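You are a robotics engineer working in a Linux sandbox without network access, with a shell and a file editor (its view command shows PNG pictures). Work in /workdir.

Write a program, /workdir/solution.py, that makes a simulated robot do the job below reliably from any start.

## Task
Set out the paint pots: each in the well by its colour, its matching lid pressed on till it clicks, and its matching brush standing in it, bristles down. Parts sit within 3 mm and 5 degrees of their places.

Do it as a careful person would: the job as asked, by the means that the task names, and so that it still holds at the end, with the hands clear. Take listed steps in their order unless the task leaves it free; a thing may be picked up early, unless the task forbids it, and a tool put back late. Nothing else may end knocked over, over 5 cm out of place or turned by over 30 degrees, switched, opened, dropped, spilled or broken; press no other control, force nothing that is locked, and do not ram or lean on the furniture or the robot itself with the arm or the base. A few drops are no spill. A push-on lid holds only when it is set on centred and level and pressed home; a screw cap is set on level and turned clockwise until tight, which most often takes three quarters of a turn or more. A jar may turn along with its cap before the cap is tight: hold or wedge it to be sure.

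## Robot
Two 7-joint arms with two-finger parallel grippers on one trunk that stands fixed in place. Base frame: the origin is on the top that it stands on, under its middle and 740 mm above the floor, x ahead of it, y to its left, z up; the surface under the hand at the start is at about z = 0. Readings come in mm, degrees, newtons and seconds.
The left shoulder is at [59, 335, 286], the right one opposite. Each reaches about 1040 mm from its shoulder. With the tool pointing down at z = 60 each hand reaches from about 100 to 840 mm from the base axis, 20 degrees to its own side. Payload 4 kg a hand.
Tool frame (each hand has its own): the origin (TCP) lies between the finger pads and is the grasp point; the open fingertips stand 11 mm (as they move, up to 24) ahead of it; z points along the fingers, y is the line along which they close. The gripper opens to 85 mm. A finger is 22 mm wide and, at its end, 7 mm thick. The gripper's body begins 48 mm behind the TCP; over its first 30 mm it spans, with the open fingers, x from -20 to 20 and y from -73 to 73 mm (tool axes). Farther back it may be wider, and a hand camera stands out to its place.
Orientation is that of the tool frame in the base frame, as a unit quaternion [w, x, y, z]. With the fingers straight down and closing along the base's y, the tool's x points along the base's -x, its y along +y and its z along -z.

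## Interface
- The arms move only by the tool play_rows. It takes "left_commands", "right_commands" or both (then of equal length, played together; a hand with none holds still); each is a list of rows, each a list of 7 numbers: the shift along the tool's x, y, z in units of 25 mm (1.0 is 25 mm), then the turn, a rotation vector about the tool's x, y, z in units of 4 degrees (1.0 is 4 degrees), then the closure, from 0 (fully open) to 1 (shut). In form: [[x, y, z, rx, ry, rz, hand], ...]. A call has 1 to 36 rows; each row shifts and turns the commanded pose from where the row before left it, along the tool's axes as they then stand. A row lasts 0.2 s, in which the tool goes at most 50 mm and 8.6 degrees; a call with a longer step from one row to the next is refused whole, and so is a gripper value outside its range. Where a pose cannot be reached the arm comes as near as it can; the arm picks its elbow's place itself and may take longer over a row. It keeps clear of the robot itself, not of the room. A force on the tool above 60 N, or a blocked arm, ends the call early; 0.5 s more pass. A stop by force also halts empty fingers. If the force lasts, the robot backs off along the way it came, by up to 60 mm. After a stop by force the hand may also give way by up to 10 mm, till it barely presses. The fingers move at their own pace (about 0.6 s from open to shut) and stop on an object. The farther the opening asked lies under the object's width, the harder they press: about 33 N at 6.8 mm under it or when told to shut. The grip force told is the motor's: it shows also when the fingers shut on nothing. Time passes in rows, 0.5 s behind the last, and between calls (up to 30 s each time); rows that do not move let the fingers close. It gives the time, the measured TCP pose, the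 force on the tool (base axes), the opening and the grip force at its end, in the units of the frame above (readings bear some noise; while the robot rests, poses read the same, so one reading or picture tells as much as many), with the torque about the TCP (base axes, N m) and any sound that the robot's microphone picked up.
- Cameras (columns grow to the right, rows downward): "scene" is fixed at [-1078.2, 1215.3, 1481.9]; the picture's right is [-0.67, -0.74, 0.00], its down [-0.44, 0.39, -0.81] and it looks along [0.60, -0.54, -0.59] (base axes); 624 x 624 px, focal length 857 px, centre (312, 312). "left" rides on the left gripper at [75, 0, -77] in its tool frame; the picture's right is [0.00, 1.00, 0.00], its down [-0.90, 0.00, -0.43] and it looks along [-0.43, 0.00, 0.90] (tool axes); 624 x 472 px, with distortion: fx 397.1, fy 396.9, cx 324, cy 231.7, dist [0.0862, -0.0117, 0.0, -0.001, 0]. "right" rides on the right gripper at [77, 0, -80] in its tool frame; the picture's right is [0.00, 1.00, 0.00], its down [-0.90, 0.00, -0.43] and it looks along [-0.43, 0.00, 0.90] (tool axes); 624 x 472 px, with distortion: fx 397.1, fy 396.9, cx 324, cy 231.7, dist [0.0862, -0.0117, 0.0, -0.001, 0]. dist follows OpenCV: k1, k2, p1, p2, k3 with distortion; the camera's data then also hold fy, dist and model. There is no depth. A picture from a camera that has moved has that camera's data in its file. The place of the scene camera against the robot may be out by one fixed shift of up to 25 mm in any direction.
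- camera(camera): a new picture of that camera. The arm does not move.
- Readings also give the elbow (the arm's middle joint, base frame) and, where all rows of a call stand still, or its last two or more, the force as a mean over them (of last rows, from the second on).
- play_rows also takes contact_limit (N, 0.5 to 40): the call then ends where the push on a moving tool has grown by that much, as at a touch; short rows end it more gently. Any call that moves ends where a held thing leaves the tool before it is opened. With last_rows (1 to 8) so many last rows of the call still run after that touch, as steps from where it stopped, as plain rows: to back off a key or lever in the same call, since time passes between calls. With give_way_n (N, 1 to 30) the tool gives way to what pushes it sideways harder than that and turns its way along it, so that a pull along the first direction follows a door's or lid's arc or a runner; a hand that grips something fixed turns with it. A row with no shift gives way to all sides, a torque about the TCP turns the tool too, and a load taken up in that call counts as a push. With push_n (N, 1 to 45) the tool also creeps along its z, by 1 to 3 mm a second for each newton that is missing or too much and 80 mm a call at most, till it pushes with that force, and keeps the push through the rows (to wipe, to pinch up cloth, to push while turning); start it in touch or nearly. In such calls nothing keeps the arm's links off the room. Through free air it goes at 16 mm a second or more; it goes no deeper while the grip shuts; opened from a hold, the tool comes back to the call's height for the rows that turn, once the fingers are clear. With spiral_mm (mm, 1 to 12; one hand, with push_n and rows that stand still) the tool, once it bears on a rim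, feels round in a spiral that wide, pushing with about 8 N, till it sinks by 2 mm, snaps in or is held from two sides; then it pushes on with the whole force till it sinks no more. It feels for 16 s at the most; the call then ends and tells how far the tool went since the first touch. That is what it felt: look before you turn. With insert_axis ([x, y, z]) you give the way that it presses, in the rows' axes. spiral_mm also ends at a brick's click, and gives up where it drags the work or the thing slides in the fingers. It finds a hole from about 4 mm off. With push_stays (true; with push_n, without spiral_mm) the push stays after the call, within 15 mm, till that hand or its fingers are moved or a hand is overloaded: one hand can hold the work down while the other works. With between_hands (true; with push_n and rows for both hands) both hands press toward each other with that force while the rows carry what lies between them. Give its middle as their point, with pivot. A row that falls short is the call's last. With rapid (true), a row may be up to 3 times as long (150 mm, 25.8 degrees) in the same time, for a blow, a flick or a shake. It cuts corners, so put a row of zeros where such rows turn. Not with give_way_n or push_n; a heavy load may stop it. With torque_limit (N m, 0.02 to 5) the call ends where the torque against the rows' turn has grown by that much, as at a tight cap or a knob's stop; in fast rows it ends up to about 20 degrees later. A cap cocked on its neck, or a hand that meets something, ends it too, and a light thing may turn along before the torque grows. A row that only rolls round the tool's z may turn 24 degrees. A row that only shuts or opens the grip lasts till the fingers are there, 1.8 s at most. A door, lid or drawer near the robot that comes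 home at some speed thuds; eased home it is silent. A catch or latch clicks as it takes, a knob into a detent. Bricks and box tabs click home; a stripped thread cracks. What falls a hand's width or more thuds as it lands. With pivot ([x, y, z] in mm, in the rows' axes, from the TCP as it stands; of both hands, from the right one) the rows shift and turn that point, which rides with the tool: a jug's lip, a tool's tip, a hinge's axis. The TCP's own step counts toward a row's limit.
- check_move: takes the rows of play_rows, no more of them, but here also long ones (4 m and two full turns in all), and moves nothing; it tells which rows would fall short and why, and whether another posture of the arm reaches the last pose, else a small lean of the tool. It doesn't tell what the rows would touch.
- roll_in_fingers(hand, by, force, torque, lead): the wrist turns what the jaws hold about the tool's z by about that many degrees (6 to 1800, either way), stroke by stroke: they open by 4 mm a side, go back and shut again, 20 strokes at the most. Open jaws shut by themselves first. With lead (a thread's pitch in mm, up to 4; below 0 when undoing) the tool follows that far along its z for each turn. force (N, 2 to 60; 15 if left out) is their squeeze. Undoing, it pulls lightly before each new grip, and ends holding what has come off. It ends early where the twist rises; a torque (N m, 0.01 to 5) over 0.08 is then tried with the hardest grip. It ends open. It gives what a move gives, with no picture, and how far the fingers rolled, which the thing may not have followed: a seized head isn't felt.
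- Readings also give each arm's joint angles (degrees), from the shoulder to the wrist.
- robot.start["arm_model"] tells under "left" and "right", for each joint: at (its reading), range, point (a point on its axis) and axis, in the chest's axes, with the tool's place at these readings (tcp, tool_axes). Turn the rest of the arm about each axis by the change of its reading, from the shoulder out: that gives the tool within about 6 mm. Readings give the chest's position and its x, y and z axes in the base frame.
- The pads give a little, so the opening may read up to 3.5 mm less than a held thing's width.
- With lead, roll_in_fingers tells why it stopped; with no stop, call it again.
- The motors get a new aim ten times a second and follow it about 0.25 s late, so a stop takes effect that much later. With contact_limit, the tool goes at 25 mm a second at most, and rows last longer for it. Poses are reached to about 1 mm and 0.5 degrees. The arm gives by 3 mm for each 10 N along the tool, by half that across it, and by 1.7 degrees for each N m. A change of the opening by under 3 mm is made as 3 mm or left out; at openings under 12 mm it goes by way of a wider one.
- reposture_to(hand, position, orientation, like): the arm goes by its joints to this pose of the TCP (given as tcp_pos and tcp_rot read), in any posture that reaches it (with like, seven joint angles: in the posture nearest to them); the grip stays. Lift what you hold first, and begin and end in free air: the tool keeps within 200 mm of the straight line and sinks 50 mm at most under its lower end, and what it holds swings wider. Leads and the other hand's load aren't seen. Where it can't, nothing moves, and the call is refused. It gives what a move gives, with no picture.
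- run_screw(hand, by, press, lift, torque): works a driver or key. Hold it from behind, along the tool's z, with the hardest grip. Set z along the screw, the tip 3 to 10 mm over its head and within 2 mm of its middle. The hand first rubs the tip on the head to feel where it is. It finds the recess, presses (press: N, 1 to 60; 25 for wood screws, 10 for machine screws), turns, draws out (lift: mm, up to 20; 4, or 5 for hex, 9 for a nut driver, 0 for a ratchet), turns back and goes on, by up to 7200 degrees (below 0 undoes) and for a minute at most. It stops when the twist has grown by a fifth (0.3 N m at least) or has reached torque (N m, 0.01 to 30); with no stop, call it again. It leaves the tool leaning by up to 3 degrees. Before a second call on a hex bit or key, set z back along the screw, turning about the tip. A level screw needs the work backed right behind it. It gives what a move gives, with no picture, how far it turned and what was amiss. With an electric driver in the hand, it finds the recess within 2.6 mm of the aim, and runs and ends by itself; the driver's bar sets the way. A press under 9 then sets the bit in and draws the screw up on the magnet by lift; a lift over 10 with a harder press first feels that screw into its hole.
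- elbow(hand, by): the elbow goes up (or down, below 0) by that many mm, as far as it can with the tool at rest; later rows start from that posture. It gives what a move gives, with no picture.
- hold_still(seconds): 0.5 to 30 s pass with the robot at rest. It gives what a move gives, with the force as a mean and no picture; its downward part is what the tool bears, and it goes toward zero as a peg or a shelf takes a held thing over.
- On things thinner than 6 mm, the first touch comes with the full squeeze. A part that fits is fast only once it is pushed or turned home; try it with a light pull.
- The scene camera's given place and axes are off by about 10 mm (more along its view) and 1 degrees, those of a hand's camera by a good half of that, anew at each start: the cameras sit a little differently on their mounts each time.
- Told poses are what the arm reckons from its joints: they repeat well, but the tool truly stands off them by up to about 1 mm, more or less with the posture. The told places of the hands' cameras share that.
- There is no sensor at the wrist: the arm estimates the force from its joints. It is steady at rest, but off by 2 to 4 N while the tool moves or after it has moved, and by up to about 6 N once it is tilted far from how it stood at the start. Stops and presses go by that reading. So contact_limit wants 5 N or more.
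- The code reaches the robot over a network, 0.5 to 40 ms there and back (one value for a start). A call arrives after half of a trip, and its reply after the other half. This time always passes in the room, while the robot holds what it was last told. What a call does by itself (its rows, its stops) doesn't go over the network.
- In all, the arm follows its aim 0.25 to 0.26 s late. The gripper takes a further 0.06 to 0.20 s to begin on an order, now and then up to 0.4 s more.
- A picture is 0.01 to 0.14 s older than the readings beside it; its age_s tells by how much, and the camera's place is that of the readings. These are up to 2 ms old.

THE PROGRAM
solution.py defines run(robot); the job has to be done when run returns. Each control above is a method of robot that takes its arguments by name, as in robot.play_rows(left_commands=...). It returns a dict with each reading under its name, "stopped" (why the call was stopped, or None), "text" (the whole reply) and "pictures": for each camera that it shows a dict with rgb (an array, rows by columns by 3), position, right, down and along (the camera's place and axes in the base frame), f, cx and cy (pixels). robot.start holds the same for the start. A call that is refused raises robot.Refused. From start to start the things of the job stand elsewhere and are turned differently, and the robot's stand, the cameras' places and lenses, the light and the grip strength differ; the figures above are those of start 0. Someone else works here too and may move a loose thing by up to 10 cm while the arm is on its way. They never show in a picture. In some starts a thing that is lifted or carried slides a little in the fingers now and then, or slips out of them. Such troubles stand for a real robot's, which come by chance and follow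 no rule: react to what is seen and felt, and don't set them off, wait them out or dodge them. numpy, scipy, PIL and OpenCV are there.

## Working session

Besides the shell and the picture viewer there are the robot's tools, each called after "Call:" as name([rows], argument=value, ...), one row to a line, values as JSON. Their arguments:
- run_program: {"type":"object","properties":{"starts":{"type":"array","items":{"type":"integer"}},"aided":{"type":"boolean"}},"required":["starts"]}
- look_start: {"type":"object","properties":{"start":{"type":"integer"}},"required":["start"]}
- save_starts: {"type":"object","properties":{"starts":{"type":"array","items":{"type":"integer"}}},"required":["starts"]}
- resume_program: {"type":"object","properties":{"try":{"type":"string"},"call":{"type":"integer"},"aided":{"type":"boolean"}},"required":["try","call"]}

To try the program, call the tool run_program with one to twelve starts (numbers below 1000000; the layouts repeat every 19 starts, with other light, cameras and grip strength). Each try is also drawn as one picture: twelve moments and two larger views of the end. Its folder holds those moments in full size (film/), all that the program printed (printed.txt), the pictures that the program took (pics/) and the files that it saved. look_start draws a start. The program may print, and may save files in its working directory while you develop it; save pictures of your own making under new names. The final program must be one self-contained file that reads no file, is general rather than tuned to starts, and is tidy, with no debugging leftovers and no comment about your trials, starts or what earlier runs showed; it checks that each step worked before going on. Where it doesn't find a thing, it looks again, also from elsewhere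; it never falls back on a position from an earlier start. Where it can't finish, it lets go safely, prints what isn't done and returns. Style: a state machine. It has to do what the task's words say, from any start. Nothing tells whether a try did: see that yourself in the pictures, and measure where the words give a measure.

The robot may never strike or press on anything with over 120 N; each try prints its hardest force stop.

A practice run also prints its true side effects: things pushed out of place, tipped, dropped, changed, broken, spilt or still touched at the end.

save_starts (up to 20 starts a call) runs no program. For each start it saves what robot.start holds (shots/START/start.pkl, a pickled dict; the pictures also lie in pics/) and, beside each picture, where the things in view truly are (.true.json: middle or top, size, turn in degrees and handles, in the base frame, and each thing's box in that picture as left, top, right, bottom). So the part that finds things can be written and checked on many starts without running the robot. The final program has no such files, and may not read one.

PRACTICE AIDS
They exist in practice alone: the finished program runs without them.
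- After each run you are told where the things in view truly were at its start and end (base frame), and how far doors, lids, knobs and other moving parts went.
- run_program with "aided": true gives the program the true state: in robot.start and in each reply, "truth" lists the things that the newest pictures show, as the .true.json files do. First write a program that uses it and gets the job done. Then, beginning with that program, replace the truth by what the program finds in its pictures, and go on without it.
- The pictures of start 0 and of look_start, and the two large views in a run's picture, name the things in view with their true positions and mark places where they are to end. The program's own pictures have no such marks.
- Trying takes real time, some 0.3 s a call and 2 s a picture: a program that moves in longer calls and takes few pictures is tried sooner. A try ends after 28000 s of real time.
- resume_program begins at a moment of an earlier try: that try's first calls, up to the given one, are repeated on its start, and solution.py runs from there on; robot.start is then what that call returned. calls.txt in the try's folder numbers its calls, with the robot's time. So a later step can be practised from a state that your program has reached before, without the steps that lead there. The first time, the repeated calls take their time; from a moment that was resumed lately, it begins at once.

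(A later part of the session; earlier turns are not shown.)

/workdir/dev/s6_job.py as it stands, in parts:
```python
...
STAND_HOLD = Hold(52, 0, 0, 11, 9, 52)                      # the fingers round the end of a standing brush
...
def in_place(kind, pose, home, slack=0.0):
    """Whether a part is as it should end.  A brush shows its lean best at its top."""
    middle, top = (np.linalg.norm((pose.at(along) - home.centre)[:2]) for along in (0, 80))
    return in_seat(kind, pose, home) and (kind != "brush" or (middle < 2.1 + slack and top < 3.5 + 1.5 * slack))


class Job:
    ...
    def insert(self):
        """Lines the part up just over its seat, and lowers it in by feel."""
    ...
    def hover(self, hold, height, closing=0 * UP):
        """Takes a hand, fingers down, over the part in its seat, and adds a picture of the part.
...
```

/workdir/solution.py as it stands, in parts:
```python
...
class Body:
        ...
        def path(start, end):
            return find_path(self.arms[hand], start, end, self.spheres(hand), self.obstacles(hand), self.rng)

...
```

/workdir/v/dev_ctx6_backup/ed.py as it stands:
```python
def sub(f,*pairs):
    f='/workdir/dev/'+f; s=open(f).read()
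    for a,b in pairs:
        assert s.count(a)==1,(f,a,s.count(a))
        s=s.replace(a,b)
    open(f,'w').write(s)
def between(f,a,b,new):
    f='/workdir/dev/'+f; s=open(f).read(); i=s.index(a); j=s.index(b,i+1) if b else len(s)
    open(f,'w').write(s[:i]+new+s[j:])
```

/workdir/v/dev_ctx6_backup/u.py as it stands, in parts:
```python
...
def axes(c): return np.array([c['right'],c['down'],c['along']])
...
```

```bash
cd /workdir; ls; ls dev; cat dev/build.sh; wc -l dev/s*.py; grep -n "def stand" -A70 dev/s6_job.py
```

```text
dev
pics
runs
shots
solution.py
start0
v
ba0.py
base0.py
build.sh
c1.py
dbg.py
e.py
ed.py
fake.py
kin0.py
kin1.py
ld.py
lib.py
lint.py
mont.py
ov.py
p1.py
p2.py
p3.py
p4.py
p5.py
res.py
rl.py
s1_base.py
s2_arm.py
s3_plan.py
s4_vision.py
s5_body.py
s6_job.py
sm.py
snap.py
t1.py
t10.py
t11.py
t12.py
t13.py
t14.py
t15.py
t16.py
t17.py
t18.py
t19.py
t2.py
t20.py
t21.py
t22.py
t23.py
t24.py
t25.py
t26.py
t27.py
t28.py
t29.py
t3.py
t30.py
t31.py
t32.py
t33.py
t34.py
t35.py
t36.py
t37.py
t38.py
t39.py
t4.py
t40.py
t5.py
t6.py
t6b.py
t7.py
t8.py
t9.py
tab.py
truth.py
u.py
ul.py
x1.py
x2.py
x3.py
#!/bin/bash
# usage: build.sh [extra dev files appended]
cd /workdir
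python3 - "$@" <<'P'
import sys,glob
fs=sorted(glob.glob('dev/s[0-9]_*.py'))+sys.argv[1:]
open('solution.py','w').write('\n\n\n'.join(open(f).read().strip('\n') for f in fs)+'\n')
open('dev/lib.py','w').write('\n\n\n'.join(open(f).read().strip('\n') for f in sorted(glob.glob('dev/s[0-9]_*.py')))+'\n')
P
python3 -c "import ast;ast.parse(open('/workdir/solution.py').read())"; wc -l solution.py
   253 dev/s1_base.py
   152 dev/s2_arm.py
   212 dev/s3_plan.py
   570 dev/s4_vision.py
   207 dev/s5_body.py
   556 dev/s6_job.py
    18 dev/sm.py
     8 dev/snap.py
  1976 total
443:    def stand(self):
444-        """Sets a leaning brush upright: the fingers close on it along its lean, and ease off again."""
445-        body, scene, key = self.body, self.scene, self.key
446-        home, clear = scene.home(key), 27.0
447-        for _ in range(8):
448-            self.views = []
449-            pose, _, axes = self.hover(STAND_HOLD, clear)
450-            if not in_place("brush", pose, home, -0.6):
451-                pose, _, _ = self.hover(STAND_HOLD, clear, axes[:, 0])
452-            if in_place("brush", pose, home):
453-                scene.parts[key] = pose
454-                scene.done.add(key)
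455-                return State.CHOOSE
456-            pose, position, axes = self.hover(STAND_HOLD, clear, unit(pose.axis * [1, 1, 0]))
457-            hand, lean = self.hand, unit(pose.axis * [1, 1, 0])
458-            foot, top = ((pose.at(along) - home.centre) * [1, 1, 0] for along in (-80, 80))
459-            position = position + unit(foot) * min(np.linalg.norm(foot), 1.2)
460-            axes = swing(axes[:, 1], lean * np.sign(axes[:, 1] @ lean)) @ axes
461-            body.move(hand, position + BACK_OFF * UP, axes)
462-            body.grip(hand, min(2 * np.linalg.norm(top) + 20, 70))
463-            body.move(hand, position - clear * UP, axes, gently=True)
464-            body.grip(hand, STAND_HOLD.squeeze)
465-            body.grip(hand, STAND_HOLD.width + 1.5)
466-            body.let_go(hand, STAND_HOLD.opening)
467-            body.move(hand, position + BACK_OFF * UP)
468-        raise Setback("it does not stay upright")
469-
470-    def is_home(self, key):
471-        """Whether the latest pictures show a part in its place."""
472-        pose, score = seated(key, self.views, self.scene)
473-        return score > 0.5 and in_place(key[0], pose, self.scene.home(key), 1.4)
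474-
475-    def check(self):
476-        """Makes sure, from more sides if need be, that the part is in its place."""
477-        scene, key = self.scene, self.key
478-        for _ in range(3):
479-            for picture in self.views[-1:]:
480-                register(picture, scene, scene.part_solids())
481-            if self.is_home(key):
482-                scene.parts[key] = scene.home(key)
483-                scene.done.add(key)
484-                return State.CHOOSE
485-            self.view_part(scene.home(key).centre)
486-        raise Setback("it is not seen in its place")
487-
488-    # ------------------------------------------------------------ when things go wrong, and the end
489-
490-    def lay(self):
491-        """Lays the held part on the table, to be taken anew."""
492-        body, hand = self.body, self.hand
493-        self.witness = None
494-        target, _ = self.take_over([self.plan.target] if self.plan.aside and not self.fumbles else self.free_places())
495-        with suppress(Setback):
496-            self.inspect()
497-            body.move(hand, *self.bring(target.raised(40)), gently=True)
498-        self.scene.parts[self.key] = self.set_down(hand)
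499-        self.tries[self.key] -= self.plan.aside and self.visits[State.LAY] < 8
500-        return State.CHOOSE
501-
502-    def set_down(self, hand):
503-        """Lowers what a hand holds until it meets something, and lets it go.  Returns where it was left."""
504-        body = self.body
505-        body.feel(hand, body.pose(hand)[0] * [1, 1, 0])
506-        pose = self.carried()
507-        body.let_go(hand, self.plan.hold.opening)
508-        return pose
509-
510-    def recover(self):
511-        """A part that is still in the fingers gets a second try and is then laid down; else all is mapped anew."""
512-        body, hand = self.body, self.hand
513-        if not self.calibrated:
```

```bash
cd /workdir; cat dev/s6_job.py
```

```text
# ---------------------------------------------------------------- the job

# Points on the table that each hand looks at to map it (y toward the hand's own side).
MAP_POINTS = ((110, 130), (210, 400), (430, 330), (520, 60), (700, 300), (290, 0))
TRAY_VIEWS = ((380, 95), (340, 165), (240, -130), (230, 150), (230, 25))       # distance and yaw
ENTRY = {"pot": 26.0, "lid": 15.0, "brush": 67.0}       # the height over its place at which a part is lined up
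SLACK = {"pot": 9.0, "lid": 4.5, "brush": 15.0}         # stopped this short of its place, it is in its seat
SHORT = {"pot": [0.0], "lid": [0.0], "brush": [0.0, 12.0, 24.0]}    # heights over its place to let it go at
LAID = {                                                # heights and tilts to lay it aside at
    "pot": [(31, 0), (27, 90)],
    "lid": [(24, 0), (24, 60), (29, 76)],
    "brush": [(18, 90)],
}
TRIES = 6               # for each part
SEEN, SURE = 0.65, 0.8  # the shares of an outline that have to be borne out, and that leave no doubt
PRESS_HOLD = Hold(22.5, -fingertip(38), 0, 38, 38, 42)      # the fingertips on a lid's flat ring
STAND_HOLD = Hold(52, 0, 0, 11, 9, 52)                      # the fingers round the end of a standing brush


class State(Enum):
    CALIBRATE = auto()
    MAP = auto()
    CHOOSE = auto()
    SEARCH = auto()
    FIND = auto()
    PICK = auto()
    CARRY = auto()
    INSERT = auto()
    RELEASE = auto()
    PRESS = auto()
    STAND = auto()
    CHECK = auto()
    LAY = auto()
    RECOVER = auto()
    REVIEW = auto()
    END = auto()


FINISH = {"pot": State.CHECK, "lid": State.PRESS, "brush": State.STAND}     # what follows once a part is in its seat


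def name(key):
    return f"{key[1]} {key[0]}" if key else "table"


def in_seat(kind, pose, home):
    """Whether a part is so near its place that it need not be taken again."""
    along, play, lean = (-36.0, 6, 12) if kind == "brush" else (0.0, 3, 5)      # a brush is judged at the lid's hole
    offset = pose.at(along) - home.at(along)
    return np.linalg.norm(offset[:2]) < play and abs(offset[2]) < 4 and pose.tilt() < lean


def in_place(kind, pose, home, slack=0.0):
    """Whether a part is as it should end.  A brush shows its lean best at its top."""
    middle, top = (np.linalg.norm((pose.at(along) - home.centre)[:2]) for along in (0, 80))
    return in_seat(kind, pose, home) and (kind != "brush" or (middle < 2.1 + slack and top < 3.5 + 1.5 * slack))


class Job:
    """The state machine.  Each state is the method of its name, and returns the next state."""

    def __init__(self, robot):
        self.scene = Scene()
        self.body = Body(robot, self.scene)
        self.key = self.plan = self.hand = self.witness = None
        self.survey, self.views = [], []        # the latest pictures of the table, and of the part in work
        self.fumbles = 0                        # setbacks since the part in work was taken
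        self.clicked = set()
        self.tries, self.alarms, self.presses, self.visits = Counter(), Counter(), Counter(), Counter()
        self.calibrated = False

    def run(self):
        state = State.CALIBRATE
        while state is not State.END and self.visits[State.RECOVER] < 60:
            self.visits[state] += 1
            try:
                state = getattr(self, state.name.lower())()
            except Setback as setback:
                print(f"{state.name.lower()} {name(self.key)}: {setback}")
                state = State.RECOVER
        self.end()

    # ------------------------------------------------------------ getting to know the table

    def calibrate(self):
        """Finds the tray, and from it how each hand's camera sits."""
        body, scene = self.body, self.scene
        for hand in HANDS:
            body.slide(hand, np.r_[body.pose(hand)[0][:2], 360.0], step=30)
        places = []
        for hand in HANDS:
            side = body.arms[hand].side
            body.stow(other_hand(hand))
            for x, y in ((290, 0), (290, 140), (290, -140), (420, 0), (170, 0)):
                target = (x, y, 0) if scene.tray is None else on_table(scene.tray, UP)
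                picture = body.look(hand, target, 450, (0, 12, 25), 30 * side)
                if picture and find_tray(picture, scene):
                    break
            else:
                raise Setback("the tray is not in sight")
            pictures = [picture]
            for distance, yaw in TRAY_VIEWS:
                picture = body.look(hand, on_table(scene.tray, (-10, 0, TRAY_TOP)), distance, (0, 12, 25), yaw * side)
                if picture:
                    pictures.append(picture)
                    agreement = calibrate(pictures, scene, [20, 20, 3])
            if len(pictures) < 4 or agreement.min() < 0.5:
                raise Setback(f"the {hand} camera's pictures of the tray do not agree")
            places.append(scene.tray)
        scene.tray, self.calibrated = np.mean(places, axis=0), True
        return State.MAP

    def map(self):
        """Looks over the whole table, and notes the furniture and the loose parts."""
        body, scene, pictures = self.body, self.scene, []
        for hand in sorted(HANDS, key=body.is_stowed):
            body.stow(other_hand(hand))
            pictures += [body.look(hand, (x, y * body.arms[hand].side, 0), 480) for x, y in MAP_POINTS]
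        self.survey = [picture for picture in pictures if picture]
        find_furniture(self.survey, scene)
        for place in (scene.rest, scene.block):
            if place is not None:
                self.survey += self.look_at(on_table(place, (0, 0, 30)), 400)
        if any(place is None for place in (scene.rest, scene.block, scene.leaflet)):
            self.look_further()
        find_furniture(self.survey, scene)
        loose = [key for key in product(KINDS, COLOURS) if key not in scene.done]
        for key in loose:
            scene.parts.pop(key, None)
        for least in (0.85, SEEN - 0.1):
            for key in [key for key in loose if key not in scene.parts]:
                pose, score = self.best_pose(key, self.survey)
                if score > least:
                    scene.parts[key] = pose
        return State.CHOOSE

    def look_further(self):
        """Adds pictures of the whole table from other places."""
        for y, x in product((560, 190, -190, -560), (120, 360, 600)):
            target = np.array([x, y, 0.0]) + self.body.rng.uniform(-50, 50, 3) * [1, 1, 0]
            before = [picture.axes[2] for picture in nearest(self.survey, target)[:1]]
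            self.survey += self.look_at(target, 430, slants=(25, 12, 38, 0), unlike=before)

    def look_at(self, target, distance, **options):
        """A list with a picture of a point, by the nearer hand if it can; empty if neither can."""
        for hand in sorted(HANDS, key=lambda h: -self.body.arms[h].side * target[1] + 100 * self.body.is_stowed(h)):
            self.body.stow(other_hand(hand))
            picture = self.body.look(hand, target, distance, **options)
            if picture:
                return [picture]
        return []

    def view_part(self, point):
        """Adds a close picture of the part in work, from a new direction."""
        self.views += self.look_at(point, 270, slants=(25, 12, 38, 0), without=[(kind, self.key[1]) for kind in KINDS],
                                   unlike=[picture.axes[2] for picture in self.views])

    def best_pose(self, key, pictures, anyhow=False):
        """Where the pictures show a part, and how well: at rest, in its seat, or anyhow, as after a fall."""
        found = [locate(key, pictures, self.scene)]
        if found[0][1] < 0.85 and self.tries[key]:
            pose, score = seated(key, pictures, self.scene)
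            if score > 0 and in_seat(key[0], pose, self.scene.home(key)):
                found.append((pose, score))
        if anyhow and all(score < SURE for _, score in found):
            found.append(locate(key, pictures, self.scene, anyhow))
        return max(found, key=lambda result: result[1])

    def alarmed(self, picture):
        """Whether a picture calls for a new map.  One part's turn gives rise to two at the most."""
        if self.alarms[self.key] >= 2 or not shows_change(picture, self.scene):
            return False
        self.alarms[self.key] += 1
        self.tries[self.key] -= 1
        print("something on the table has moved")
        return True

    # ------------------------------------------------------------ finding a part and taking it

    def choose(self):
        """All pots come first, then the lids, then the brushes.  A part that gave trouble waits its turn."""
        done = self.scene.done
        for below, kind in zip((None,) + KINDS, KINDS):
            ready = [(kind, colour) for colour in COLOURS if (kind, colour) not in done
                     and self.tries[kind, colour] < TRIES and (below is None or (below, colour) in done)]
            if ready:
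                self.key = min(ready, key=lambda key: self.tries[key] // 3)
                self.tries[self.key] += 1
                return State.FIND if self.key in self.scene.parts else State.SEARCH
        return State.REVIEW

    def search(self):
        """Looks for a part that is not on the map, however it lies, wherever its colour shows."""
        scene, key = self.scene, self.key
        for further in (False, True):
            if further:
                self.look_further()
            for point in traces(key, self.survey, scene)[:3]:
                self.views = []
                for _ in range(3):
                    self.view_part(point)
                pose, score = self.best_pose(key, self.views, anyhow=True)
                if score > SEEN:
                    scene.parts[key] = pose
                    return State.FIND
        self.tries[key] += 1
        raise Setback("it is not in sight")

    def find(self):
        """Looks closely at the part, from more sides if there is any doubt, and plans its move."""
        scene, key = self.scene, self.key
        self.views, self.witness = [], None
        for count in range(1, 5):
            known = scene.parts[key]
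            self.view_part(known.centre)
            pose, score = self.best_pose(key, self.views, anyhow=count == 3)
            if score > SEEN:
                scene.parts[key] = settled(key[0], pose)
                sure = count >= 3 or (score > SURE and count >= min(self.tries[key], 2))
                if sure and pose.is_near(known, 5, 10):
                    break
        else:
            raise Setback("it is not where it was seen")
        if self.alarmed(self.views[-1]):
            return State.MAP
        if in_seat(key[0], pose, scene.home(key)) and self.presses[key] < 2:
            return FINISH[key[0]]
        self.plan = self.plan_home(scene.parts[key]) or self.plan_aside()
        if self.plan is None:
            raise Setback("no grasp takes it to its place")
        self.hand = self.plan.hand
        return State.PICK

    def solids_for(self, hand):
        """What a hand has to keep clear of as it works at the part."""
        return self.scene.room() + self.scene.things([self.key]) + self.body.arms[other_hand(hand)].solids(STOWED)

    def plan_home(self, pose, limit=np.inf):
        """A move that takes the part from a pose to its place."""
        kind, home = self.key[0], self.scene.home(self.key)
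        obstacles = {hand: self.solids_for(hand) for hand in HANDS}
        targets = [(home.raised(height), height / 8) for height in SHORT[kind]]
        return plan_move(self.body.arms, obstacles, kind, HOLDS[kind], pose, targets, limit)

    def free_places(self):
        """Poses in which the part can be laid down, with room round it, on either side of the table."""
        x, y = grid(np.arange(180.0, 560.0, 20.0), np.arange(-460.0, 461.0, 20.0))
        spots = np.c_[x, y, np.full(len(x), 20.0)]
        solids = self.solids_for("left")[1:] + [self.body.arms["left"].column]
        merit = distance_to(solids, spots, 170.0) - 0.15 * np.hypot(x - 380, np.abs(y) - 200)
        merit -= 1000 * ~self.scene.on_top(spots, 110)
        best = [np.argmax(merit - 1000 * (side * y < 0)) for side in (1, -1)]
        return [Pose(np.array([x[k], y[k], height]), turn(UP, yaw) @ turn([0, 1, 0], tilt) @ UP)
                for height, tilt in LAID[self.key[0]] for k in best for yaw in (range(0, 360, 30) if tilt else [0])]

    def plan_aside(self):
        """A move that lays the part on the table so that a second one can take it to its place."""
        kind, targets = self.key[0], []
        for pose in self.free_places():
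            onward = self.plan_home(pose.raised(-part_points(kind, pose)[:, 2].min()), 9.0)
            if onward:
                targets.append((pose, onward.cost))
        obstacles, holds = {hand: self.solids_for(hand) for hand in HANDS}, HOLDS[kind] + SPARE_HOLDS[kind]
        plan = plan_move(self.body.arms, obstacles, kind, holds, self.scene.parts[self.key], targets)
        return plan and replace(plan, aside=True)

    def pick(self):
        """Takes a last look from just above the part, then grips it and lifts it."""
        body, scene, key, plan, hand = self.body, self.scene, self.key, self.plan, self.hand
        body.stow(other_hand(hand))
        body.travel(hand, plan.pick.hover_angles, plan.pick.hover, plan.pick.axes)
        body.grip(hand, plan.hold.opening)
        picture, known = body.picture(hand), scene.parts[key]
        if self.alarmed(picture):
            return State.MAP
        pose, score = measure(key, known, self.views + [picture], scene.things([key]), [4, 4, 3, 3, 3], 12)
        if score < SEEN or np.linalg.norm(pose.centre - known.centre) > 6:
            raise Setback("it is not where it was seen")
        pose = scene.parts[key] = settled(key[0], pose)
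        axes = swing(known.axis, pose.axis) @ plan.pick.axes
        position = pose.centre - axes @ plan.held.centre
        body.move(hand, position - BACK_OFF * axes[:, 2], axes)
        if not body.feel(hand, position, axes):
            body.let_go(hand, plan.hold.opening)
            raise Setback("the fingers met something on their way to it")
        body.grip(hand, plan.hold.squeeze)
        if not body.holds(hand) or abs(body.opening(hand) - plan.hold.width) > 7:
            body.let_go(hand, plan.hold.opening)
            raise Setback("the fingers did not get it")
        held = scene.parts.pop(key).seen_from(*body.pose(hand))
        body.load[hand] = key, Pose(held.centre * [1, 0, 1], unit(held.axis * [1, 0, 1]))
        self.fumbles, self.presses[key], body.clicked = 0, 0, False
        body.rise(hand)
        if not body.holds(hand):
            raise Setback("it did not come up with the hand")
        return State.LAY if plan.aside else State.CARRY

    # ------------------------------------------------------------ setting it in its place

    def carried(self):
        return self.body.load[self.hand][1].carried_to(*self.body.pose(self.hand))

    def take_over(self, targets):
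        """Takes the held part to above the handiest of the targets.  Returns that and the way to it."""
        body, hand = self.body, self.hand
        held, here, solids = body.load[hand][1], body.angles(hand), self.solids_for(hand)
        ways = [(way.cost + effort(here, way.lifted_angles) + target.tilt() / 30, target, way) for target in targets
                for way in reaches(body.arms[hand], self.key[0], self.plan.hold, held, target, solids)]
        if not ways:
            raise Setback("it cannot be set down as it is held")
        _, target, way = min(ways, key=lambda choice: choice[0])
        body.stow(other_hand(hand))
        body.travel(hand, way.lifted_angles, way.lifted, way.axes)
        return target, way

    def carry(self):
        """Takes the part to above its place, and measures how it sits in the fingers."""
        for _ in range(3):
            before = self.body.load[self.hand][1]
            _, way = self.take_over([self.plan.target])
            if self.key[0] == "brush":
                self.post_witness(way)
            self.inspect()
            if self.body.load[self.hand][1].is_near(before, 6, 6):
                break
        return State.INSERT

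    def post_witness(self, way):
        """Sets the other hand where its camera sees the brush's tip and the lid, across the fingers."""
        body, arm = self.body, self.body.arms[self.hand]
        low = arm.follow(way.lifted_angles[None], way.position[None], way.axes[None])[0]
        back = arm.follow(low[None], way.hover[None], way.axes[None])[0]
        ahead = np.cross(UP, way.axes[:, 1])
        picture = body.look(other_hand(self.hand), self.scene.well(self.key[1], 95), 260, (55, 45, 65),
                            unlike=[side * ahead - 0.7 * UP for side in (-1, 1)], without=[("lid", self.key[1])],
                            avoid=arm.solids(low) + arm.solids(back))
        self.witness = other_hand(self.hand) if picture else None

    def inspect(self):
        """Measures, against the tray, where the held part is, and notes how it sits in the fingers."""
        body, scene, key, hand = self.body, self.scene, self.key, self.hand
        if not body.holds(hand):
            raise Setback("it has slipped out of the fingers")
        expected, (tcp, tool), best = self.carried(), body.pose(hand), (None, 0.0)
        pictures = [body.picture(viewer) for viewer in (hand, self.witness) if viewer]
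        for picture in pictures:
            picture.arms = []
            register(picture, scene, scene.things() + part_solids(key[0], expected))
        squeeze = max(1 - body.opening(hand) / self.plan.hold.width, 0) if key[0] == "lid" else 0.0
        for pivot, drop in product((0, 10, -10, 22, -22, 40, -40), (0, 7, 14)):
            grip, swung = tcp - self.plan.hold.depth * tool[:, 2], turn(tool[:, 1], pivot)
            guess = Pose(grip + swung @ (expected.centre - grip), swung @ expected.axis).raised(-drop)
            found = measure(key, guess, pictures, scene.things(), [3, 3, 3, 5, 1], 16, tool[:, 1], squeeze)
            best = max(best, found, key=lambda result: result[1])
            if best[1] > 0.7:
                break
        if best[1] < 0.5:
            raise Setback("it cannot be made out in the fingers")
        body.load[hand] = key, best[0].seen_from(tcp, tool)

    def bring(self, wanted):
        """The pose of the tool that puts the held part at the wanted pose."""
        held, axes = self.body.load[self.hand][1], self.body.pose(self.hand)[1]
        axes = swing(axes @ held.axis, wanted.axis) @ axes
        return wanted.centre - axes @ held.centre, axes

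    def insert(self):
        """Lines the part up just over its seat, and lowers it in by feel."""
        body, key, hand, target = self.body, self.key, self.hand, self.plan.target
        over = self.scene.home(key).raised(ENTRY[key[0]])
        for _ in range(4):
            body.move(hand, *self.bring(over), gently=True)
            self.inspect()
            if self.carried().is_near(over, 2, 2.5):
                break
        body.move(hand, *self.bring(over.raised(-3)))
        body.feel(hand, *self.bring(target.raised(-0.5 if key[0] == "brush" else -2)))
        if body.holds(hand) and self.carried().centre[2] > target.centre[2] + SLACK[key[0]]:
            axis = body.pose(hand)[1].T @ -UP
            body.rows(hand, np.zeros((3, 6)), push_n=9, spiral_mm=4, insert_axis=axis.tolist())
            body.feel(hand, body.pose(hand)[0] + (target.centre[2] - self.carried().centre[2]) * UP)
        if not body.holds(hand):
            raise Setback("it has slipped out of the fingers")
        if self.carried().centre[2] > target.centre[2] + SLACK[key[0]]:
            raise Setback("it does not go in")
        return State.RELEASE

    def release(self):
        """Lets go of the part in its seat, and takes the hands away from it."""
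        body, key = self.body, self.key
        self.scene.parts[key] = self.scene.home(key)
        body.let_go(self.hand, self.plan.hold.opening)
        if self.witness:
            body.stow(self.witness)
        if key[0] == "lid" and body.clicked:
            self.clicked.add(key)
        self.views = [body.picture(self.hand)] if key[0] == "pot" else []
        return FINISH[key[0]]

    def hover(self, hold, height, closing=0 * UP):
        """Takes a hand, fingers down, over the part in its seat, and adds a picture of the part.

        The fingers are to close along the level direction closing, if one is given.  Returns the part's
        pose, and the pose of the tool that has the hold at the height over the part's place.
        """
        body, scene, key = self.body, self.scene, self.key
        ways = [(way.cost + 3 * effort(body.angles(hand), way.hover_angles) + 30 * abs(way.axes[:, 0] @ closing), hand, way)
                for hand in HANDS for way in reaches(body.arms[hand], key[0], hold, held_pose(hold, 0),
                                                     scene.home(key).raised(height), self.solids_for(hand))]
        if not ways:
            raise Setback("no hand gets over it")
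        _, self.hand, way = min(ways, key=lambda choice: choice[0])
        body.stow(other_hand(self.hand))
        body.travel(self.hand, way.hover_angles, way.hover, way.axes)
        body.grip(self.hand, max(body.aim[self.hand], 52))
        self.views.append(body.picture(self.hand))
        shift = register(self.views[-1], scene, scene.part_solids())
        pose, score = seated(key, self.views, scene)
        if score < 0.5 or not in_seat(key[0], pose, scene.home(key)):
            raise Setback("it does not sit centred and level in its place")
        return pose, way.position - shift, way.axes

    def press(self):
        """Presses the lid home with the fingertips, straight from above, until it clicks."""
        body, key, self.views = self.body, self.key, []
        if key not in self.clicked:
            self.presses[key] += 1
            _, position, axes = self.hover(PRESS_HOLD, 5)
            hand, body.clicked = self.hand, False
            body.grip(hand, PRESS_HOLD.squeeze)
            body.move(hand, position, axes)
            body.slide(hand, position - 12 * UP, step=3, contact_limit=6)
            for force in (22, 34, 45):
                if not body.clicked:
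                    body.rows(hand, np.zeros((8, 6)), push_n=force)
            body.let_go(hand, PRESS_HOLD.opening)
            if not body.clicked:
                raise Setback("it did not click")
            self.clicked.add(key)
            self.views = [body.picture(hand)]
        return State.CHECK

    def stand(self):
        """Sets a leaning brush upright: the fingers close on it along its lean, and ease off again."""
        body, scene, key = self.body, self.scene, self.key
        home, clear = scene.home(key), 27.0
        for _ in range(8):
            self.views = []
            pose, _, axes = self.hover(STAND_HOLD, clear)
            if not in_place("brush", pose, home, -0.6):
                pose, _, _ = self.hover(STAND_HOLD, clear, axes[:, 0])
            if in_place("brush", pose, home):
                scene.parts[key] = pose
                scene.done.add(key)
                return State.CHOOSE
            pose, position, axes = self.hover(STAND_HOLD, clear, unit(pose.axis * [1, 1, 0]))
            hand, lean = self.hand, unit(pose.axis * [1, 1, 0])
            foot, top = ((pose.at(along) - home.centre) * [1, 1, 0] for along in (-80, 80))
            position = position + unit(foot) * min(np.linalg.norm(foot), 1.2)
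            axes = swing(axes[:, 1], lean * np.sign(axes[:, 1] @ lean)) @ axes
            body.move(hand, position + BACK_OFF * UP, axes)
            body.grip(hand, min(2 * np.linalg.norm(top) + 20, 70))
            body.move(hand, position - clear * UP, axes, gently=True)
            body.grip(hand, STAND_HOLD.squeeze)
            body.grip(hand, STAND_HOLD.width + 1.5)
            body.let_go(hand, STAND_HOLD.opening)
            body.move(hand, position + BACK_OFF * UP)
        raise Setback("it does not stay upright")

    def is_home(self, key):
        """Whether the latest pictures show a part in its place."""
        pose, score = seated(key, self.views, self.scene)
        return score > 0.5 and in_place(key[0], pose, self.scene.home(key), 1.4)

    def check(self):
        """Makes sure, from more sides if need be, that the part is in its place."""
        scene, key = self.scene, self.key
        for _ in range(3):
            for picture in self.views[-1:]:
                register(picture, scene, scene.part_solids())
            if self.is_home(key):
                scene.parts[key] = scene.home(key)
                scene.done.add(key)
                return State.CHOOSE
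            self.view_part(scene.home(key).centre)
        raise Setback("it is not seen in its place")

    # ------------------------------------------------------------ when things go wrong, and the end

    def lay(self):
        """Lays the held part on the table, to be taken anew."""
        body, hand = self.body, self.hand
        self.witness = None
        target, _ = self.take_over([self.plan.target] if self.plan.aside and not self.fumbles else self.free_places())
        with suppress(Setback):
            self.inspect()
            body.move(hand, *self.bring(target.raised(40)), gently=True)
        self.scene.parts[self.key] = self.set_down(hand)
        self.tries[self.key] -= self.plan.aside and self.visits[State.LAY] < 8
        return State.CHOOSE

    def set_down(self, hand):
        """Lowers what a hand holds until it meets something, and lets it go.  Returns where it was left."""
        body = self.body
        body.feel(hand, body.pose(hand)[0] * [1, 1, 0])
        pose = self.carried()
        body.let_go(hand, self.plan.hold.opening)
        return pose

    def recover(self):
        """A part that is still in the fingers gets a second try and is then laid down; else all is mapped anew."""
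        body, hand = self.body, self.hand
        if not self.calibrated:
            return State.CALIBRATE if self.visits[State.CALIBRATE] < 3 else State.END
        if hand and body.load[hand] and body.holds(hand):
            self.fumbles += 1
            if self.fumbles < 4:
                body.rise(hand)
                return State.CARRY if self.fumbles == 1 and not self.plan.aside else State.LAY
            self.set_down(hand)
        for hand in HANDS:
            body.load[hand] = None
            body.rise(hand)
        return State.MAP

    def review(self):
        """Looks at all that was set out once more.  What is not in its place goes back into work."""
        scene, self.views = self.scene, []
        for y in (90, 90, -90, -90):
            self.views += self.look_at(on_table(scene.tray, (0, y, 90)), 330, slants=(45, 38, 55, 25),
                                       without=list(scene.done), unlike=[picture.axes[2] for picture in self.views[-1:]])
        for picture in self.views:
            register(picture, scene, scene.part_solids())
        amiss = set()
        for colour in COLOURS:          # a part that is in its place hides those under it, and vouches for them
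            stack = [(kind, colour) for kind in KINDS[::-1] if (kind, colour) in scene.done]
            amiss.update(takewhile(lambda key: not self.is_home(key), stack))
        for key in amiss:
            print(f"the {name(key)} needs another look")
        scene.done -= amiss
        return State.CHOOSE if amiss and self.visits[State.REVIEW] < 4 else State.END

    def end(self):
        """Sets down what is still held, takes the arms away and reports."""
        body = self.body
        for hand in sorted(HANDS, key=lambda h: not body.load[h]):
            with suppress(Setback):
                if body.load[hand]:
                    self.set_down(hand)
                body.stow(hand)
        undone = [name(key) for key in product(KINDS, COLOURS) if key not in self.scene.done]
        print("Not done: " + ", ".join(undone) if undone else "All four paint pots are set out.")


def run(robot):
    Job(robot).run()
```

```bash
cd /workdir; cat dev/s1_base.py dev/s5_body.py
```

```text
"""Set out the paint pots: pots into their wells, lids pressed on, brushes stood in them.

The hand cameras are calibrated on the tray and map the table.  Each part is then found, picked
with a grasp that is planned together with its placement, measured in the fingers, placed and
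checked.  The state machine that does this is the class Job at the end of the file.
Lengths are in mm and angles in degrees, in the robot's base frame.
"""
from collections import Counter
from contextlib import suppress
from dataclasses import dataclass, field, replace
from enum import Enum, auto
from itertools import combinations, product, takewhile

import cv2
import numpy as np
from scipy.sparse.csgraph import dijkstra
from scipy.spatial.transform import Rotation

HANDS = ("left", "right")
KINDS = ("pot", "lid", "brush")
COLOURS = ("red", "yellow", "green", "blue")
UP = np.array([0.0, 0.0, 1.0])

# ---------------------------------------------------------------- dimensions of the paint set

TRAY_TOP, WELL_FLOOR, WELL_RADIUS, WELL_PITCH = 28.0, 8.0, 25.4, 80.0
TRAY_NEAR, TRAY_FAR, TRAY_HALF = -60.0, 40.0, 165.0     # the tray's sides, from the row of wells
DOT_OFFSET, DOT_SIZE = -44.0, (10.5, 17.0)              # the colour spot beside each well
BLOCK_SIZE = (70.0, 320.0, 38.0)
REST_SIZE, REST_PLATE, REST_RAIL = (110.0, 200.0, 26.0), 6.0, 45.0
LEAFLET_HALF, LEAFLET_HIGH, LEAFLET_LEAN, LEAFLET_DEEP = 210.0, 265.0, 125.0, 195.0

# Every part is turned about one axis, which points up when the part is in its place.  It is
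# given as cylinders (from, to, radius) along that axis, measured from the part's middle.
SHAPE = {
    "pot": [(-30.0, 30.0, 25.0)],
    "lid": [(9.5, 22.5, 28.3), (-22.5, 9.5, 8.8)],
    "brush": [(-80.0, 80.0, 5.5)],
}
HOME_HEIGHT = {"pot": WELL_FLOOR + 30.0, "lid": WELL_FLOOR + 42.5, "brush": WELL_FLOOR + 90.0}


# ---------------------------------------------------------------- geometry

def unit(v):
    return v / np.maximum(np.linalg.norm(v, axis=-1, keepdims=True), 1e-9)


def turn(axis, degrees):
    """Rotation matrices about an axis; both arguments may be arrays."""
    vector = np.asarray(axis, float) * np.radians(np.asarray(degrees, float))[..., None]
    return Rotation.from_rotvec(vector.reshape(-1, 3)).as_matrix().reshape(vector.shape[:-1] + (3, 3))


def apply(matrix, vector):
    return np.einsum("...ij,...j->...i", matrix, vector)


def angle(a, b):
    return np.degrees(np.arccos(np.clip(np.sum(unit(a) * unit(b), axis=-1), -1, 1)))


def across(axis):
    """Two unit vectors square to an axis, the first one level."""
    level = np.cross(UP, axis)
    level = unit(level) if np.linalg.norm(level) > 1e-3 else np.array([0.0, 1.0, 0.0])
    return level, np.cross(axis, level)


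def swing(a, b):
    """The least rotation that takes direction a to direction b."""
    normal = np.cross(a, b)
    return turn(unit(normal) if np.linalg.norm(normal) > 1e-9 else across(a)[0], angle(a, b))


def tool_axes(yaw, tilt=0.0):
    """Tool axes with level jaws.  At yaw 0 the camera is on the robot's side; tilt lifts it."""
    return turn(UP, yaw) @ turn([0, 1, 0], tilt) @ np.diag([-1.0, 1.0, -1.0])


def grid(*values):
    """All combinations of the values, one flat array for each."""
    return [g.ravel() for g in np.meshgrid(*values, indexing="ij")]


@dataclass
class Pose:
    """Where a part is: its middle and the direction of its axis."""
    centre: np.ndarray
    axis: np.ndarray

    def at(self, along):
        return self.centre + along * self.axis

    def raised(self, height):
        return Pose(self.centre + height * UP, self.axis)

    def tilt(self):
        return angle(self.axis, UP)

    def is_near(self, other, distance, degrees):
        return np.linalg.norm(self.centre - other.centre) < distance and angle(self.axis, other.axis) < degrees

    def seen_from(self, position, axes):
        return Pose(axes.T @ (self.centre - position), axes.T @ self.axis)

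    def carried_to(self, position, axes):
        return Pose(position + axes @ self.centre, axes @ self.axis)


def on_table(place, points):
    """Points given in the frame of a thing that stands at place = (x, y, yaw)."""
    return np.asarray(points, float) @ turn(UP, place[2]).T + [place[0], place[1], 0.0]


class Box:
    def __init__(self, place, low, high):
        low, high = np.array(low, float), np.array(high, float)
        self.axes, self.half = turn(UP, place[2]), (high - low) / 2
        self.centre = on_table(place, (low + high) / 2)
        self.extent = np.abs(self.axes) @ self.half

    def corners(self):
        return self.centre + (np.transpose(grid([-1, 1], [-1, 1], [-1, 1])) * self.half) @ self.axes.T

    def distance(self, points):
        over = np.abs((points - self.centre) @ self.axes) - self.half
        return np.linalg.norm(np.maximum(over, 0), axis=-1) + np.minimum(over.max(axis=-1), 0)


class Wedge(Box):
    """The leaflet: a box cut off by the leaning front sheet, whose foot is at the place."""

    def __init__(self, place):
        super().__init__(place, (0, -LEAFLET_HALF, 0), (LEAFLET_DEEP, LEAFLET_HALF, LEAFLET_HIGH))
        self.foot = on_table(place, (0, 0, 0))
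        self.normal = self.axes @ unit(np.array([-LEAFLET_HIGH, 0, LEAFLET_LEAN]))

    def corners(self):
        corners, back = super().corners(), self.axes[:, 0]
        return corners - np.outer(np.maximum((corners - self.foot) @ self.normal, 0) / (self.normal @ back), back)

    def distance(self, points):
        return np.maximum(super().distance(points), (points - self.foot) @ self.normal)


class Cylinder:
    def __init__(self, a, b, radius):
        a, b = np.array(a, float), np.array(b, float)
        self.centre, self.axis, self.radius = (a + b) / 2, unit(b - a), radius
        self.half = np.linalg.norm(b - a) / 2
        self.extent = np.abs(b - a) / 2 + radius

    def distance(self, points):
        offset = points - self.centre
        along = offset @ self.axis
        radial = np.sqrt(np.maximum(np.sum(offset * offset, axis=-1) - along * along, 0)) - self.radius
        axial = np.abs(along) - self.half
        return np.hypot(np.maximum(radial, 0), np.maximum(axial, 0)) + np.minimum(np.maximum(radial, axial), 0)


class Eased:
    """A solid that is taken to be smaller by a margin."""

    def __init__(self, solid, margin):
        self.solid, self.margin, self.centre, self.extent = solid, margin, solid.centre, solid.extent

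    def distance(self, points):
        return self.solid.distance(points) + self.margin


def part_solids(kind, pose):
    return [Cylinder(pose.at(a), pose.at(b), r) for a, b, r in SHAPE[kind]]


def part_points(kind, pose):
    """Points all over a part's surface."""
    u, v = across(pose.axis)
    points = []
    for a, b, r in SHAPE[kind]:
        s, t = grid(np.linspace(a, b, int((b - a) / 12) + 2), np.linspace(0, 2 * np.pi, int(r / 2) + 4, endpoint=False))
        points.append(pose.centre + np.outer(s, pose.axis) + r * (np.outer(np.cos(t), u) + np.outer(np.sin(t), v)))
    return np.vstack(points)


def distance_to(solids, points, reach=30.0):
    """Distance from each point to the nearest solid, cut off at reach (which may be an array)."""
    flat = points.reshape(-1, 3)
    result = np.broadcast_to(reach, points.shape[:-1]).astype(float).ravel()
    for solid in solids:
        near = np.flatnonzero(np.abs(flat[:, 2] - solid.centre[2]) < solid.extent[2] + result)
        for k in (1, 0):
            near = near[np.abs(flat[near, k] - solid.centre[k]) < solid.extent[k] + result[near]]
        if len(near):
            result[near] = np.minimum(result[near], solid.distance(flat[near]))
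    return result.reshape(points.shape[:-1])


@dataclass
class Scene:
    """What is known of the table.  Parts are keyed by (kind, colour)."""
    tray: np.ndarray = None
    block: np.ndarray = None
    rest: np.ndarray = None
    leaflet: np.ndarray = None
    table: np.ndarray = field(default_factory=lambda: np.array([[0.0, 720.0], [-480.0, 480.0]]))    # its x and y bounds
    wells: dict = field(default_factory=dict)       # colour -> offset along the row
    parts: dict = field(default_factory=dict)
    done: set = field(default_factory=set)          # the parts that were seen to be in their places

    def well(self, colour, height):
        return on_table(self.tray, (0, self.wells[colour], height))

    def home(self, key):
        return Pose(self.well(key[1], HOME_HEIGHT[key[0]]), UP)

    def on_top(self, points, margin=0.0):
        return np.all((points[..., :2] > self.table[:, 0] + margin) & (points[..., :2] < self.table[:, 1] - margin), axis=-1)

    def furniture(self):
        """The solids on the table that are not parts."""
        solids = []
        if self.tray is not None:
            solids.append(Box(self.tray, (TRAY_NEAR, -TRAY_HALF, 0), (TRAY_FAR, TRAY_HALF, TRAY_TOP)))
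            solids.append(Box(self.tray, (-22, -TRAY_HALF - 20, 0), (2, TRAY_HALF + 20, 6)))
        if self.block is not None:
            x, y, z = BLOCK_SIZE
            solids.append(Box(self.block, (-x / 2, -y / 2, 0), (x / 2, y / 2, z)))
        if self.rest is not None:
            x, y, z = REST_SIZE
            solids.append(Box(self.rest, (-x / 2, -y / 2, 0), (x / 2, y / 2, REST_PLATE)))
            solids += [Box(self.rest, (s - 5, -y / 2, 0), (s + 5, y / 2, z)) for s in (-REST_RAIL, REST_RAIL)]
        if self.leaflet is not None:
            solids.append(Wedge(self.leaflet))
        return solids

    def part_solids(self, without=()):
        return [solid for key, pose in self.parts.items() if key not in without for solid in part_solids(key[0], pose)]

    def things(self, without=()):
        return self.furniture() + self.part_solids(without)

    def room(self, floor=0.0):
        """The table (up to the height floor), the walls at two of its edges, and the robot's mast."""
        origin, far = (0, 0, 0), 3000
        solids = [Box(origin, (-far, -far, -far), (far, far, floor)),
                  Box(origin, (-far, -far, 0), (far, self.table[1, 0], far)),
                  Box(origin, (self.table[0, 1], -far, 0), (far, far, far)),
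                  Cylinder((0, 0, 0), (0, 0, 100), 52), Box(origin, (-105, -35, 60), (65, 35, 115)),
                  Cylinder((0, 0, 100), (-190, 0, 760), 28), Box(origin, (-260, -90, 720), (-40, 90, 1100))]
        if self.leaflet is None:
            solids.append(Box(origin, (440, -far, 0), (far, far, LEAFLET_HIGH + 10)))
        return solids
# ---------------------------------------------------------------- the robot

class Setback(Exception):
    """A step did not go as planned; the state machine looks again and starts the step anew."""


class NoWay(Setback):
    """An arm found no way to where it was to go."""


class Body:
    """The robot's readings, and its moves, which are checked against what is known of the scene."""

    def __init__(self, robot, scene):
        self.robot, self.scene = robot, scene
        self.readings = dict(robot.start)
        self.arms = {hand: Arm(robot.start, hand) for hand in HANDS}
        self.aim = {hand: FULL_OPENING for hand in HANDS}       # the opening that was last asked for
        self.goal = {hand: None for hand in HANDS}              # the pose that was last asked for
        self.load = {hand: None for hand in HANDS}              # (key, pose in the tool's axes)
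        self.cameras = {hand: Camera() for hand in HANDS}
        self.clicked = False                                    # whether a click was heard since this was cleared
        self.rng = np.random.default_rng(0)

    def call(self, control, **arguments):
        try:
            self.readings.update(getattr(self.robot, control)(**arguments))
        except self.robot.Refused as refusal:
            raise NoWay(f"{control} was refused: {refusal}") from refusal
        self.clicked |= any(sound in self.readings["text"] for sound in ("snap", "click"))

    def pose(self, hand):
        w, x, y, z = self.readings[hand + "_tcp_rot"]
        return np.array(self.readings[hand + "_tcp_pos"], float), Rotation.from_quat([x, y, z, w]).as_matrix()

    def angles(self, hand):
        return np.array(self.readings[hand + "_joint angles"], float)

    def opening(self, hand):
        return self.readings[hand + "_gripper_width"]

    def force(self, hand):
        return np.array(self.readings[hand + "_ft_force"], float)

    def holds(self, hand):
        return self.readings[hand + "_grip_force"] > 3 and self.opening(hand) > 5

    def other_arm(self, hand):
        other = other_hand(hand)
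        return self.arms[other].solids(self.angles(other))

    def obstacles(self, hand):
        """Everything that a travelling hand has to keep clear of."""
        carried = [self.load[hand][0]] if self.load[hand] else []
        swaying = [Cylinder(pose.centre, pose.at(88), 16) for key, pose in self.scene.parts.items()
                   if key[0] == "brush" and pose.tilt() < 20]
        return self.scene.room(TRAVEL_HEIGHT) + self.scene.things(without=carried) + swaying + self.other_arm(hand)

    def spheres(self, hand):
        spheres = hand_spheres(self.opening(hand))
        if self.load[hand]:
            (kind, _), held = self.load[hand]
            spheres = np.vstack([spheres, load_spheres(kind, held)])
        return spheres

    def rows(self, hand, rows, **options):
        """Plays rows of (shift, turn) in mm and degrees.  Tells whether they ran to their end."""
        commands = [[*map(float, np.r_[row[:3] / 25, row[3:] / 4]), 1 - self.aim[hand] / FULL_OPENING] for row in rows]
        self.call("play_rows", **{hand + "_commands": commands}, **options)
        if self.readings["stopped"] or "push_n" in options:
            self.goal[hand] = None
        return not self.readings["stopped"]

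    def grip(self, hand, opening):
        self.aim[hand] = opening
        self.rows(hand, np.zeros((1, 6)))

    def slide(self, hand, position, axes=None, step=15.0, **options):
        """Moves the TCP in a straight line.  Tells whether it got there."""
        here, now = self.pose(hand)
        if self.goal[hand] and np.linalg.norm(self.goal[hand][0] - here) < 2:
            here, now = self.goal[hand]
        self.goal[hand] = position, now if axes is None else axes
        twist = Rotation.from_matrix(now.T @ self.goal[hand][1]).as_rotvec(degrees=True)
        count = int(min(max(np.linalg.norm(position - here) / step, np.linalg.norm(twist) / 4), 35)) + 1
        frames = now @ turn(twist, np.arange(count) / count)
        ran = self.rows(hand, np.c_[(position - here) @ frames, np.tile(twist, (count, 1))] / count, **options)
        return ran and np.linalg.norm(self.pose(hand)[0] - position) < 3

    def move(self, hand, position, axes=None, gently=False):
        """A slide that has to get there."""
        if not (self.feel if gently else self.slide)(hand, position, axes):
            raise Setback(f"the {hand} hand fell short of its aim: {self.readings['stopped'] or 'out of reach'}")

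    def feel(self, hand, position, axes=None):
        """Slides until the tool meets something.  Tells whether it got to its aim.

        The force reading drifts as the arm moves, so a stop counts only if a second push gets no further.
        """
        for _ in range(4):
            before = self.pose(hand)[0]
            self.slide(hand, position, axes, step=5, contact_limit=6)
            gone, left = (np.linalg.norm(self.pose(hand)[0] - point) for point in (before, position))
            if left < 3 or gone < 3 or (self.load[hand] and not self.holds(hand)):
                break
        return left < 3

    def rise(self, hand):
        """Lifts a hand, with what it holds, straight up to the travel height."""
        for _ in range(3):
            position, axes = self.pose(hand)
            height = rise_needed(position[None], axes[None], self.spheres(hand))[0]
            if height < 3 or self.slide(hand, position + height * UP):
                return

    def let_go(self, hand, opening):
        """Opens the fingers and draws them back."""
        self.load[hand] = None
        self.grip(hand, opening)
        position, axes = self.pose(hand)
        self.slide(hand, position - BACK_OFF * axes[:, 2])
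        self.rise(hand)

    def leg(self, hand, angles, position, axes):
        """Moves an arm by its joints.  Tells whether the robot took the order."""
        x, y, z, w = Rotation.from_matrix(axes).as_quat().tolist()
        try:
            self.call("reposture_to", hand=hand, position=position.tolist(), orientation=[w, x, y, z], like=angles.tolist())
        except NoWay:
            return False
        self.goal[hand] = position, axes
        if self.readings["stopped"]:
            raise Setback(f"the {hand} arm was stopped: {self.readings['stopped']}")
        return True

    def route(self, hand, goal):
        """Postures that lead an arm to a goal, if need be by way of the stowed one (None if none are found)."""
        def path(start, end):
            return find_path(self.arms[hand], start, end, self.spheres(hand), self.obstacles(hand), self.rng)

        direct = path(self.angles(hand), goal)
        if direct or goal is STOWED or self.is_stowed(hand):
            return direct
        out, back = path(self.angles(hand), STOWED), path(STOWED, goal)
        return out and back and out + back

    def travel(self, hand, goal, position=None, axes=None):
        """Takes an arm to a posture along a free path; position and axes fix its last pose exactly."""
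        arm = self.arms[hand]
        for longest in (150, 60, 25):
            now, path = self.angles(hand), self.route(hand, goal)
            if path is None:
                continue
            stops = [stop for a, b in zip([now] + path, path) for stop in short_legs(arm, a, b, longest)]
            tcp, tool, _, _ = arm.forward(np.array(stops))
            if position is not None:
                tcp[-1], tool[-1] = position, axes
            if all(self.leg(hand, *stop) for stop in zip(stops, tcp, tool)):
                return
        raise NoWay(f"no free path for the {hand} arm")

    def is_stowed(self, hand):
        return np.abs(self.angles(hand) - STOWED).max() <= 5

    def stow(self, hand):
        """Takes an arm up and out of the way, after the other one if that hinders it."""
        try:
            if not self.is_stowed(hand):
                self.travel(hand, STOWED)
        except NoWay:
            self.travel(other_hand(hand), STOWED)
            self.travel(hand, STOWED)

    def picture(self, hand):
        self.call("hold_still", seconds=0.5)
        shot = self.robot.camera(camera=hand)["pictures"][hand]
        arms = self.other_arm(hand) + self.arms[hand].solids(self.angles(hand))[:2]
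        return Picture(shot, self.cameras[hand], *self.pose(hand), self.opening(hand), arms)

    def look(self, hand, target, distance, slants=(0, 12, 25, 38), yaw=None, unlike=(), without=(), avoid=()):
        """Takes a picture of a point (None if the hand finds no place for that).

        yaw is the wanted turn of the hand, unlike are directions of view to keep away from, without
        the parts that may be at the point, and avoid further solids to keep clear of.
        """
        target, solids = np.array(target, float), self.obstacles(hand) + list(avoid)
        angles, direction, yaws, cost = viewpoints(self.arms[hand], target, distance, solids, slants)
        screens = self.scene.room()[1:] + self.scene.things(without) + self.other_arm(hand) + [self.arms[hand].column]
        cost = cost + 2 * effort(angles, self.angles(hand)) + np.abs(angle(direction, -UP) - slants[0]) / 20
        cost += 5 * ~in_sight(target - distance * direction, target - 20 * direction, screens)
        if yaw is not None:
            cost += np.abs((yaws - yaw + 180) % 360 - 180) / 8
        for other in unlike:
            cost += np.maximum(45 - angle(direction, other), 0) / 5
        for k in np.argsort(cost)[:3]:
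            try:
                self.travel(hand, angles[k])
            except NoWay:
                continue
            if self.aim[hand] != FULL_OPENING:
                self.grip(hand, FULL_OPENING)
            return self.picture(hand)
        return None


def other_hand(hand):
    return HANDS[1 - HANDS.index(hand)]
```

```bash
cd /workdir; python3 - <<'P'
import sys; sys.path.insert(0,'dev')
from ed import sub
sub('dev/s6_job.py',
("""            pose, _, axes = self.hover(STAND_HOLD, clear)
            if not in_place("brush", pose, home, -0.6):
                pose, _, _ = self.hover(STAND_HOLD, clear, axes[:, 0])
""","""            _, _, axes = self.hover(STAND_HOLD, clear)
            pose, _, _ = self.hover(STAND_HOLD, clear, axes[:, 0])
"""))
P
dev/build.sh; python3 dev/lint.py; grep -n "open(\|imwrite\|pickle\|truth\|np.save" solution.py; cp solution.py v/solution_v2.py; md5sum solution.py
```

```text
1958 solution.py
Counter({120: 22})
1bf7ff89958010721c1011ee6f2b4883  solution.pyTraceback (most recent call last):
  File "<stdin>", line 3, in <module>
  File "/workdir/dev/ed.py", line 2, in sub
    f='/workdir/dev/'+f; s=open(f).read()
                           ~~~~^^^
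FileNotFoundError: [Errno 2] No such file or directory: '/workdir/dev/dev/s6_job.py'
```

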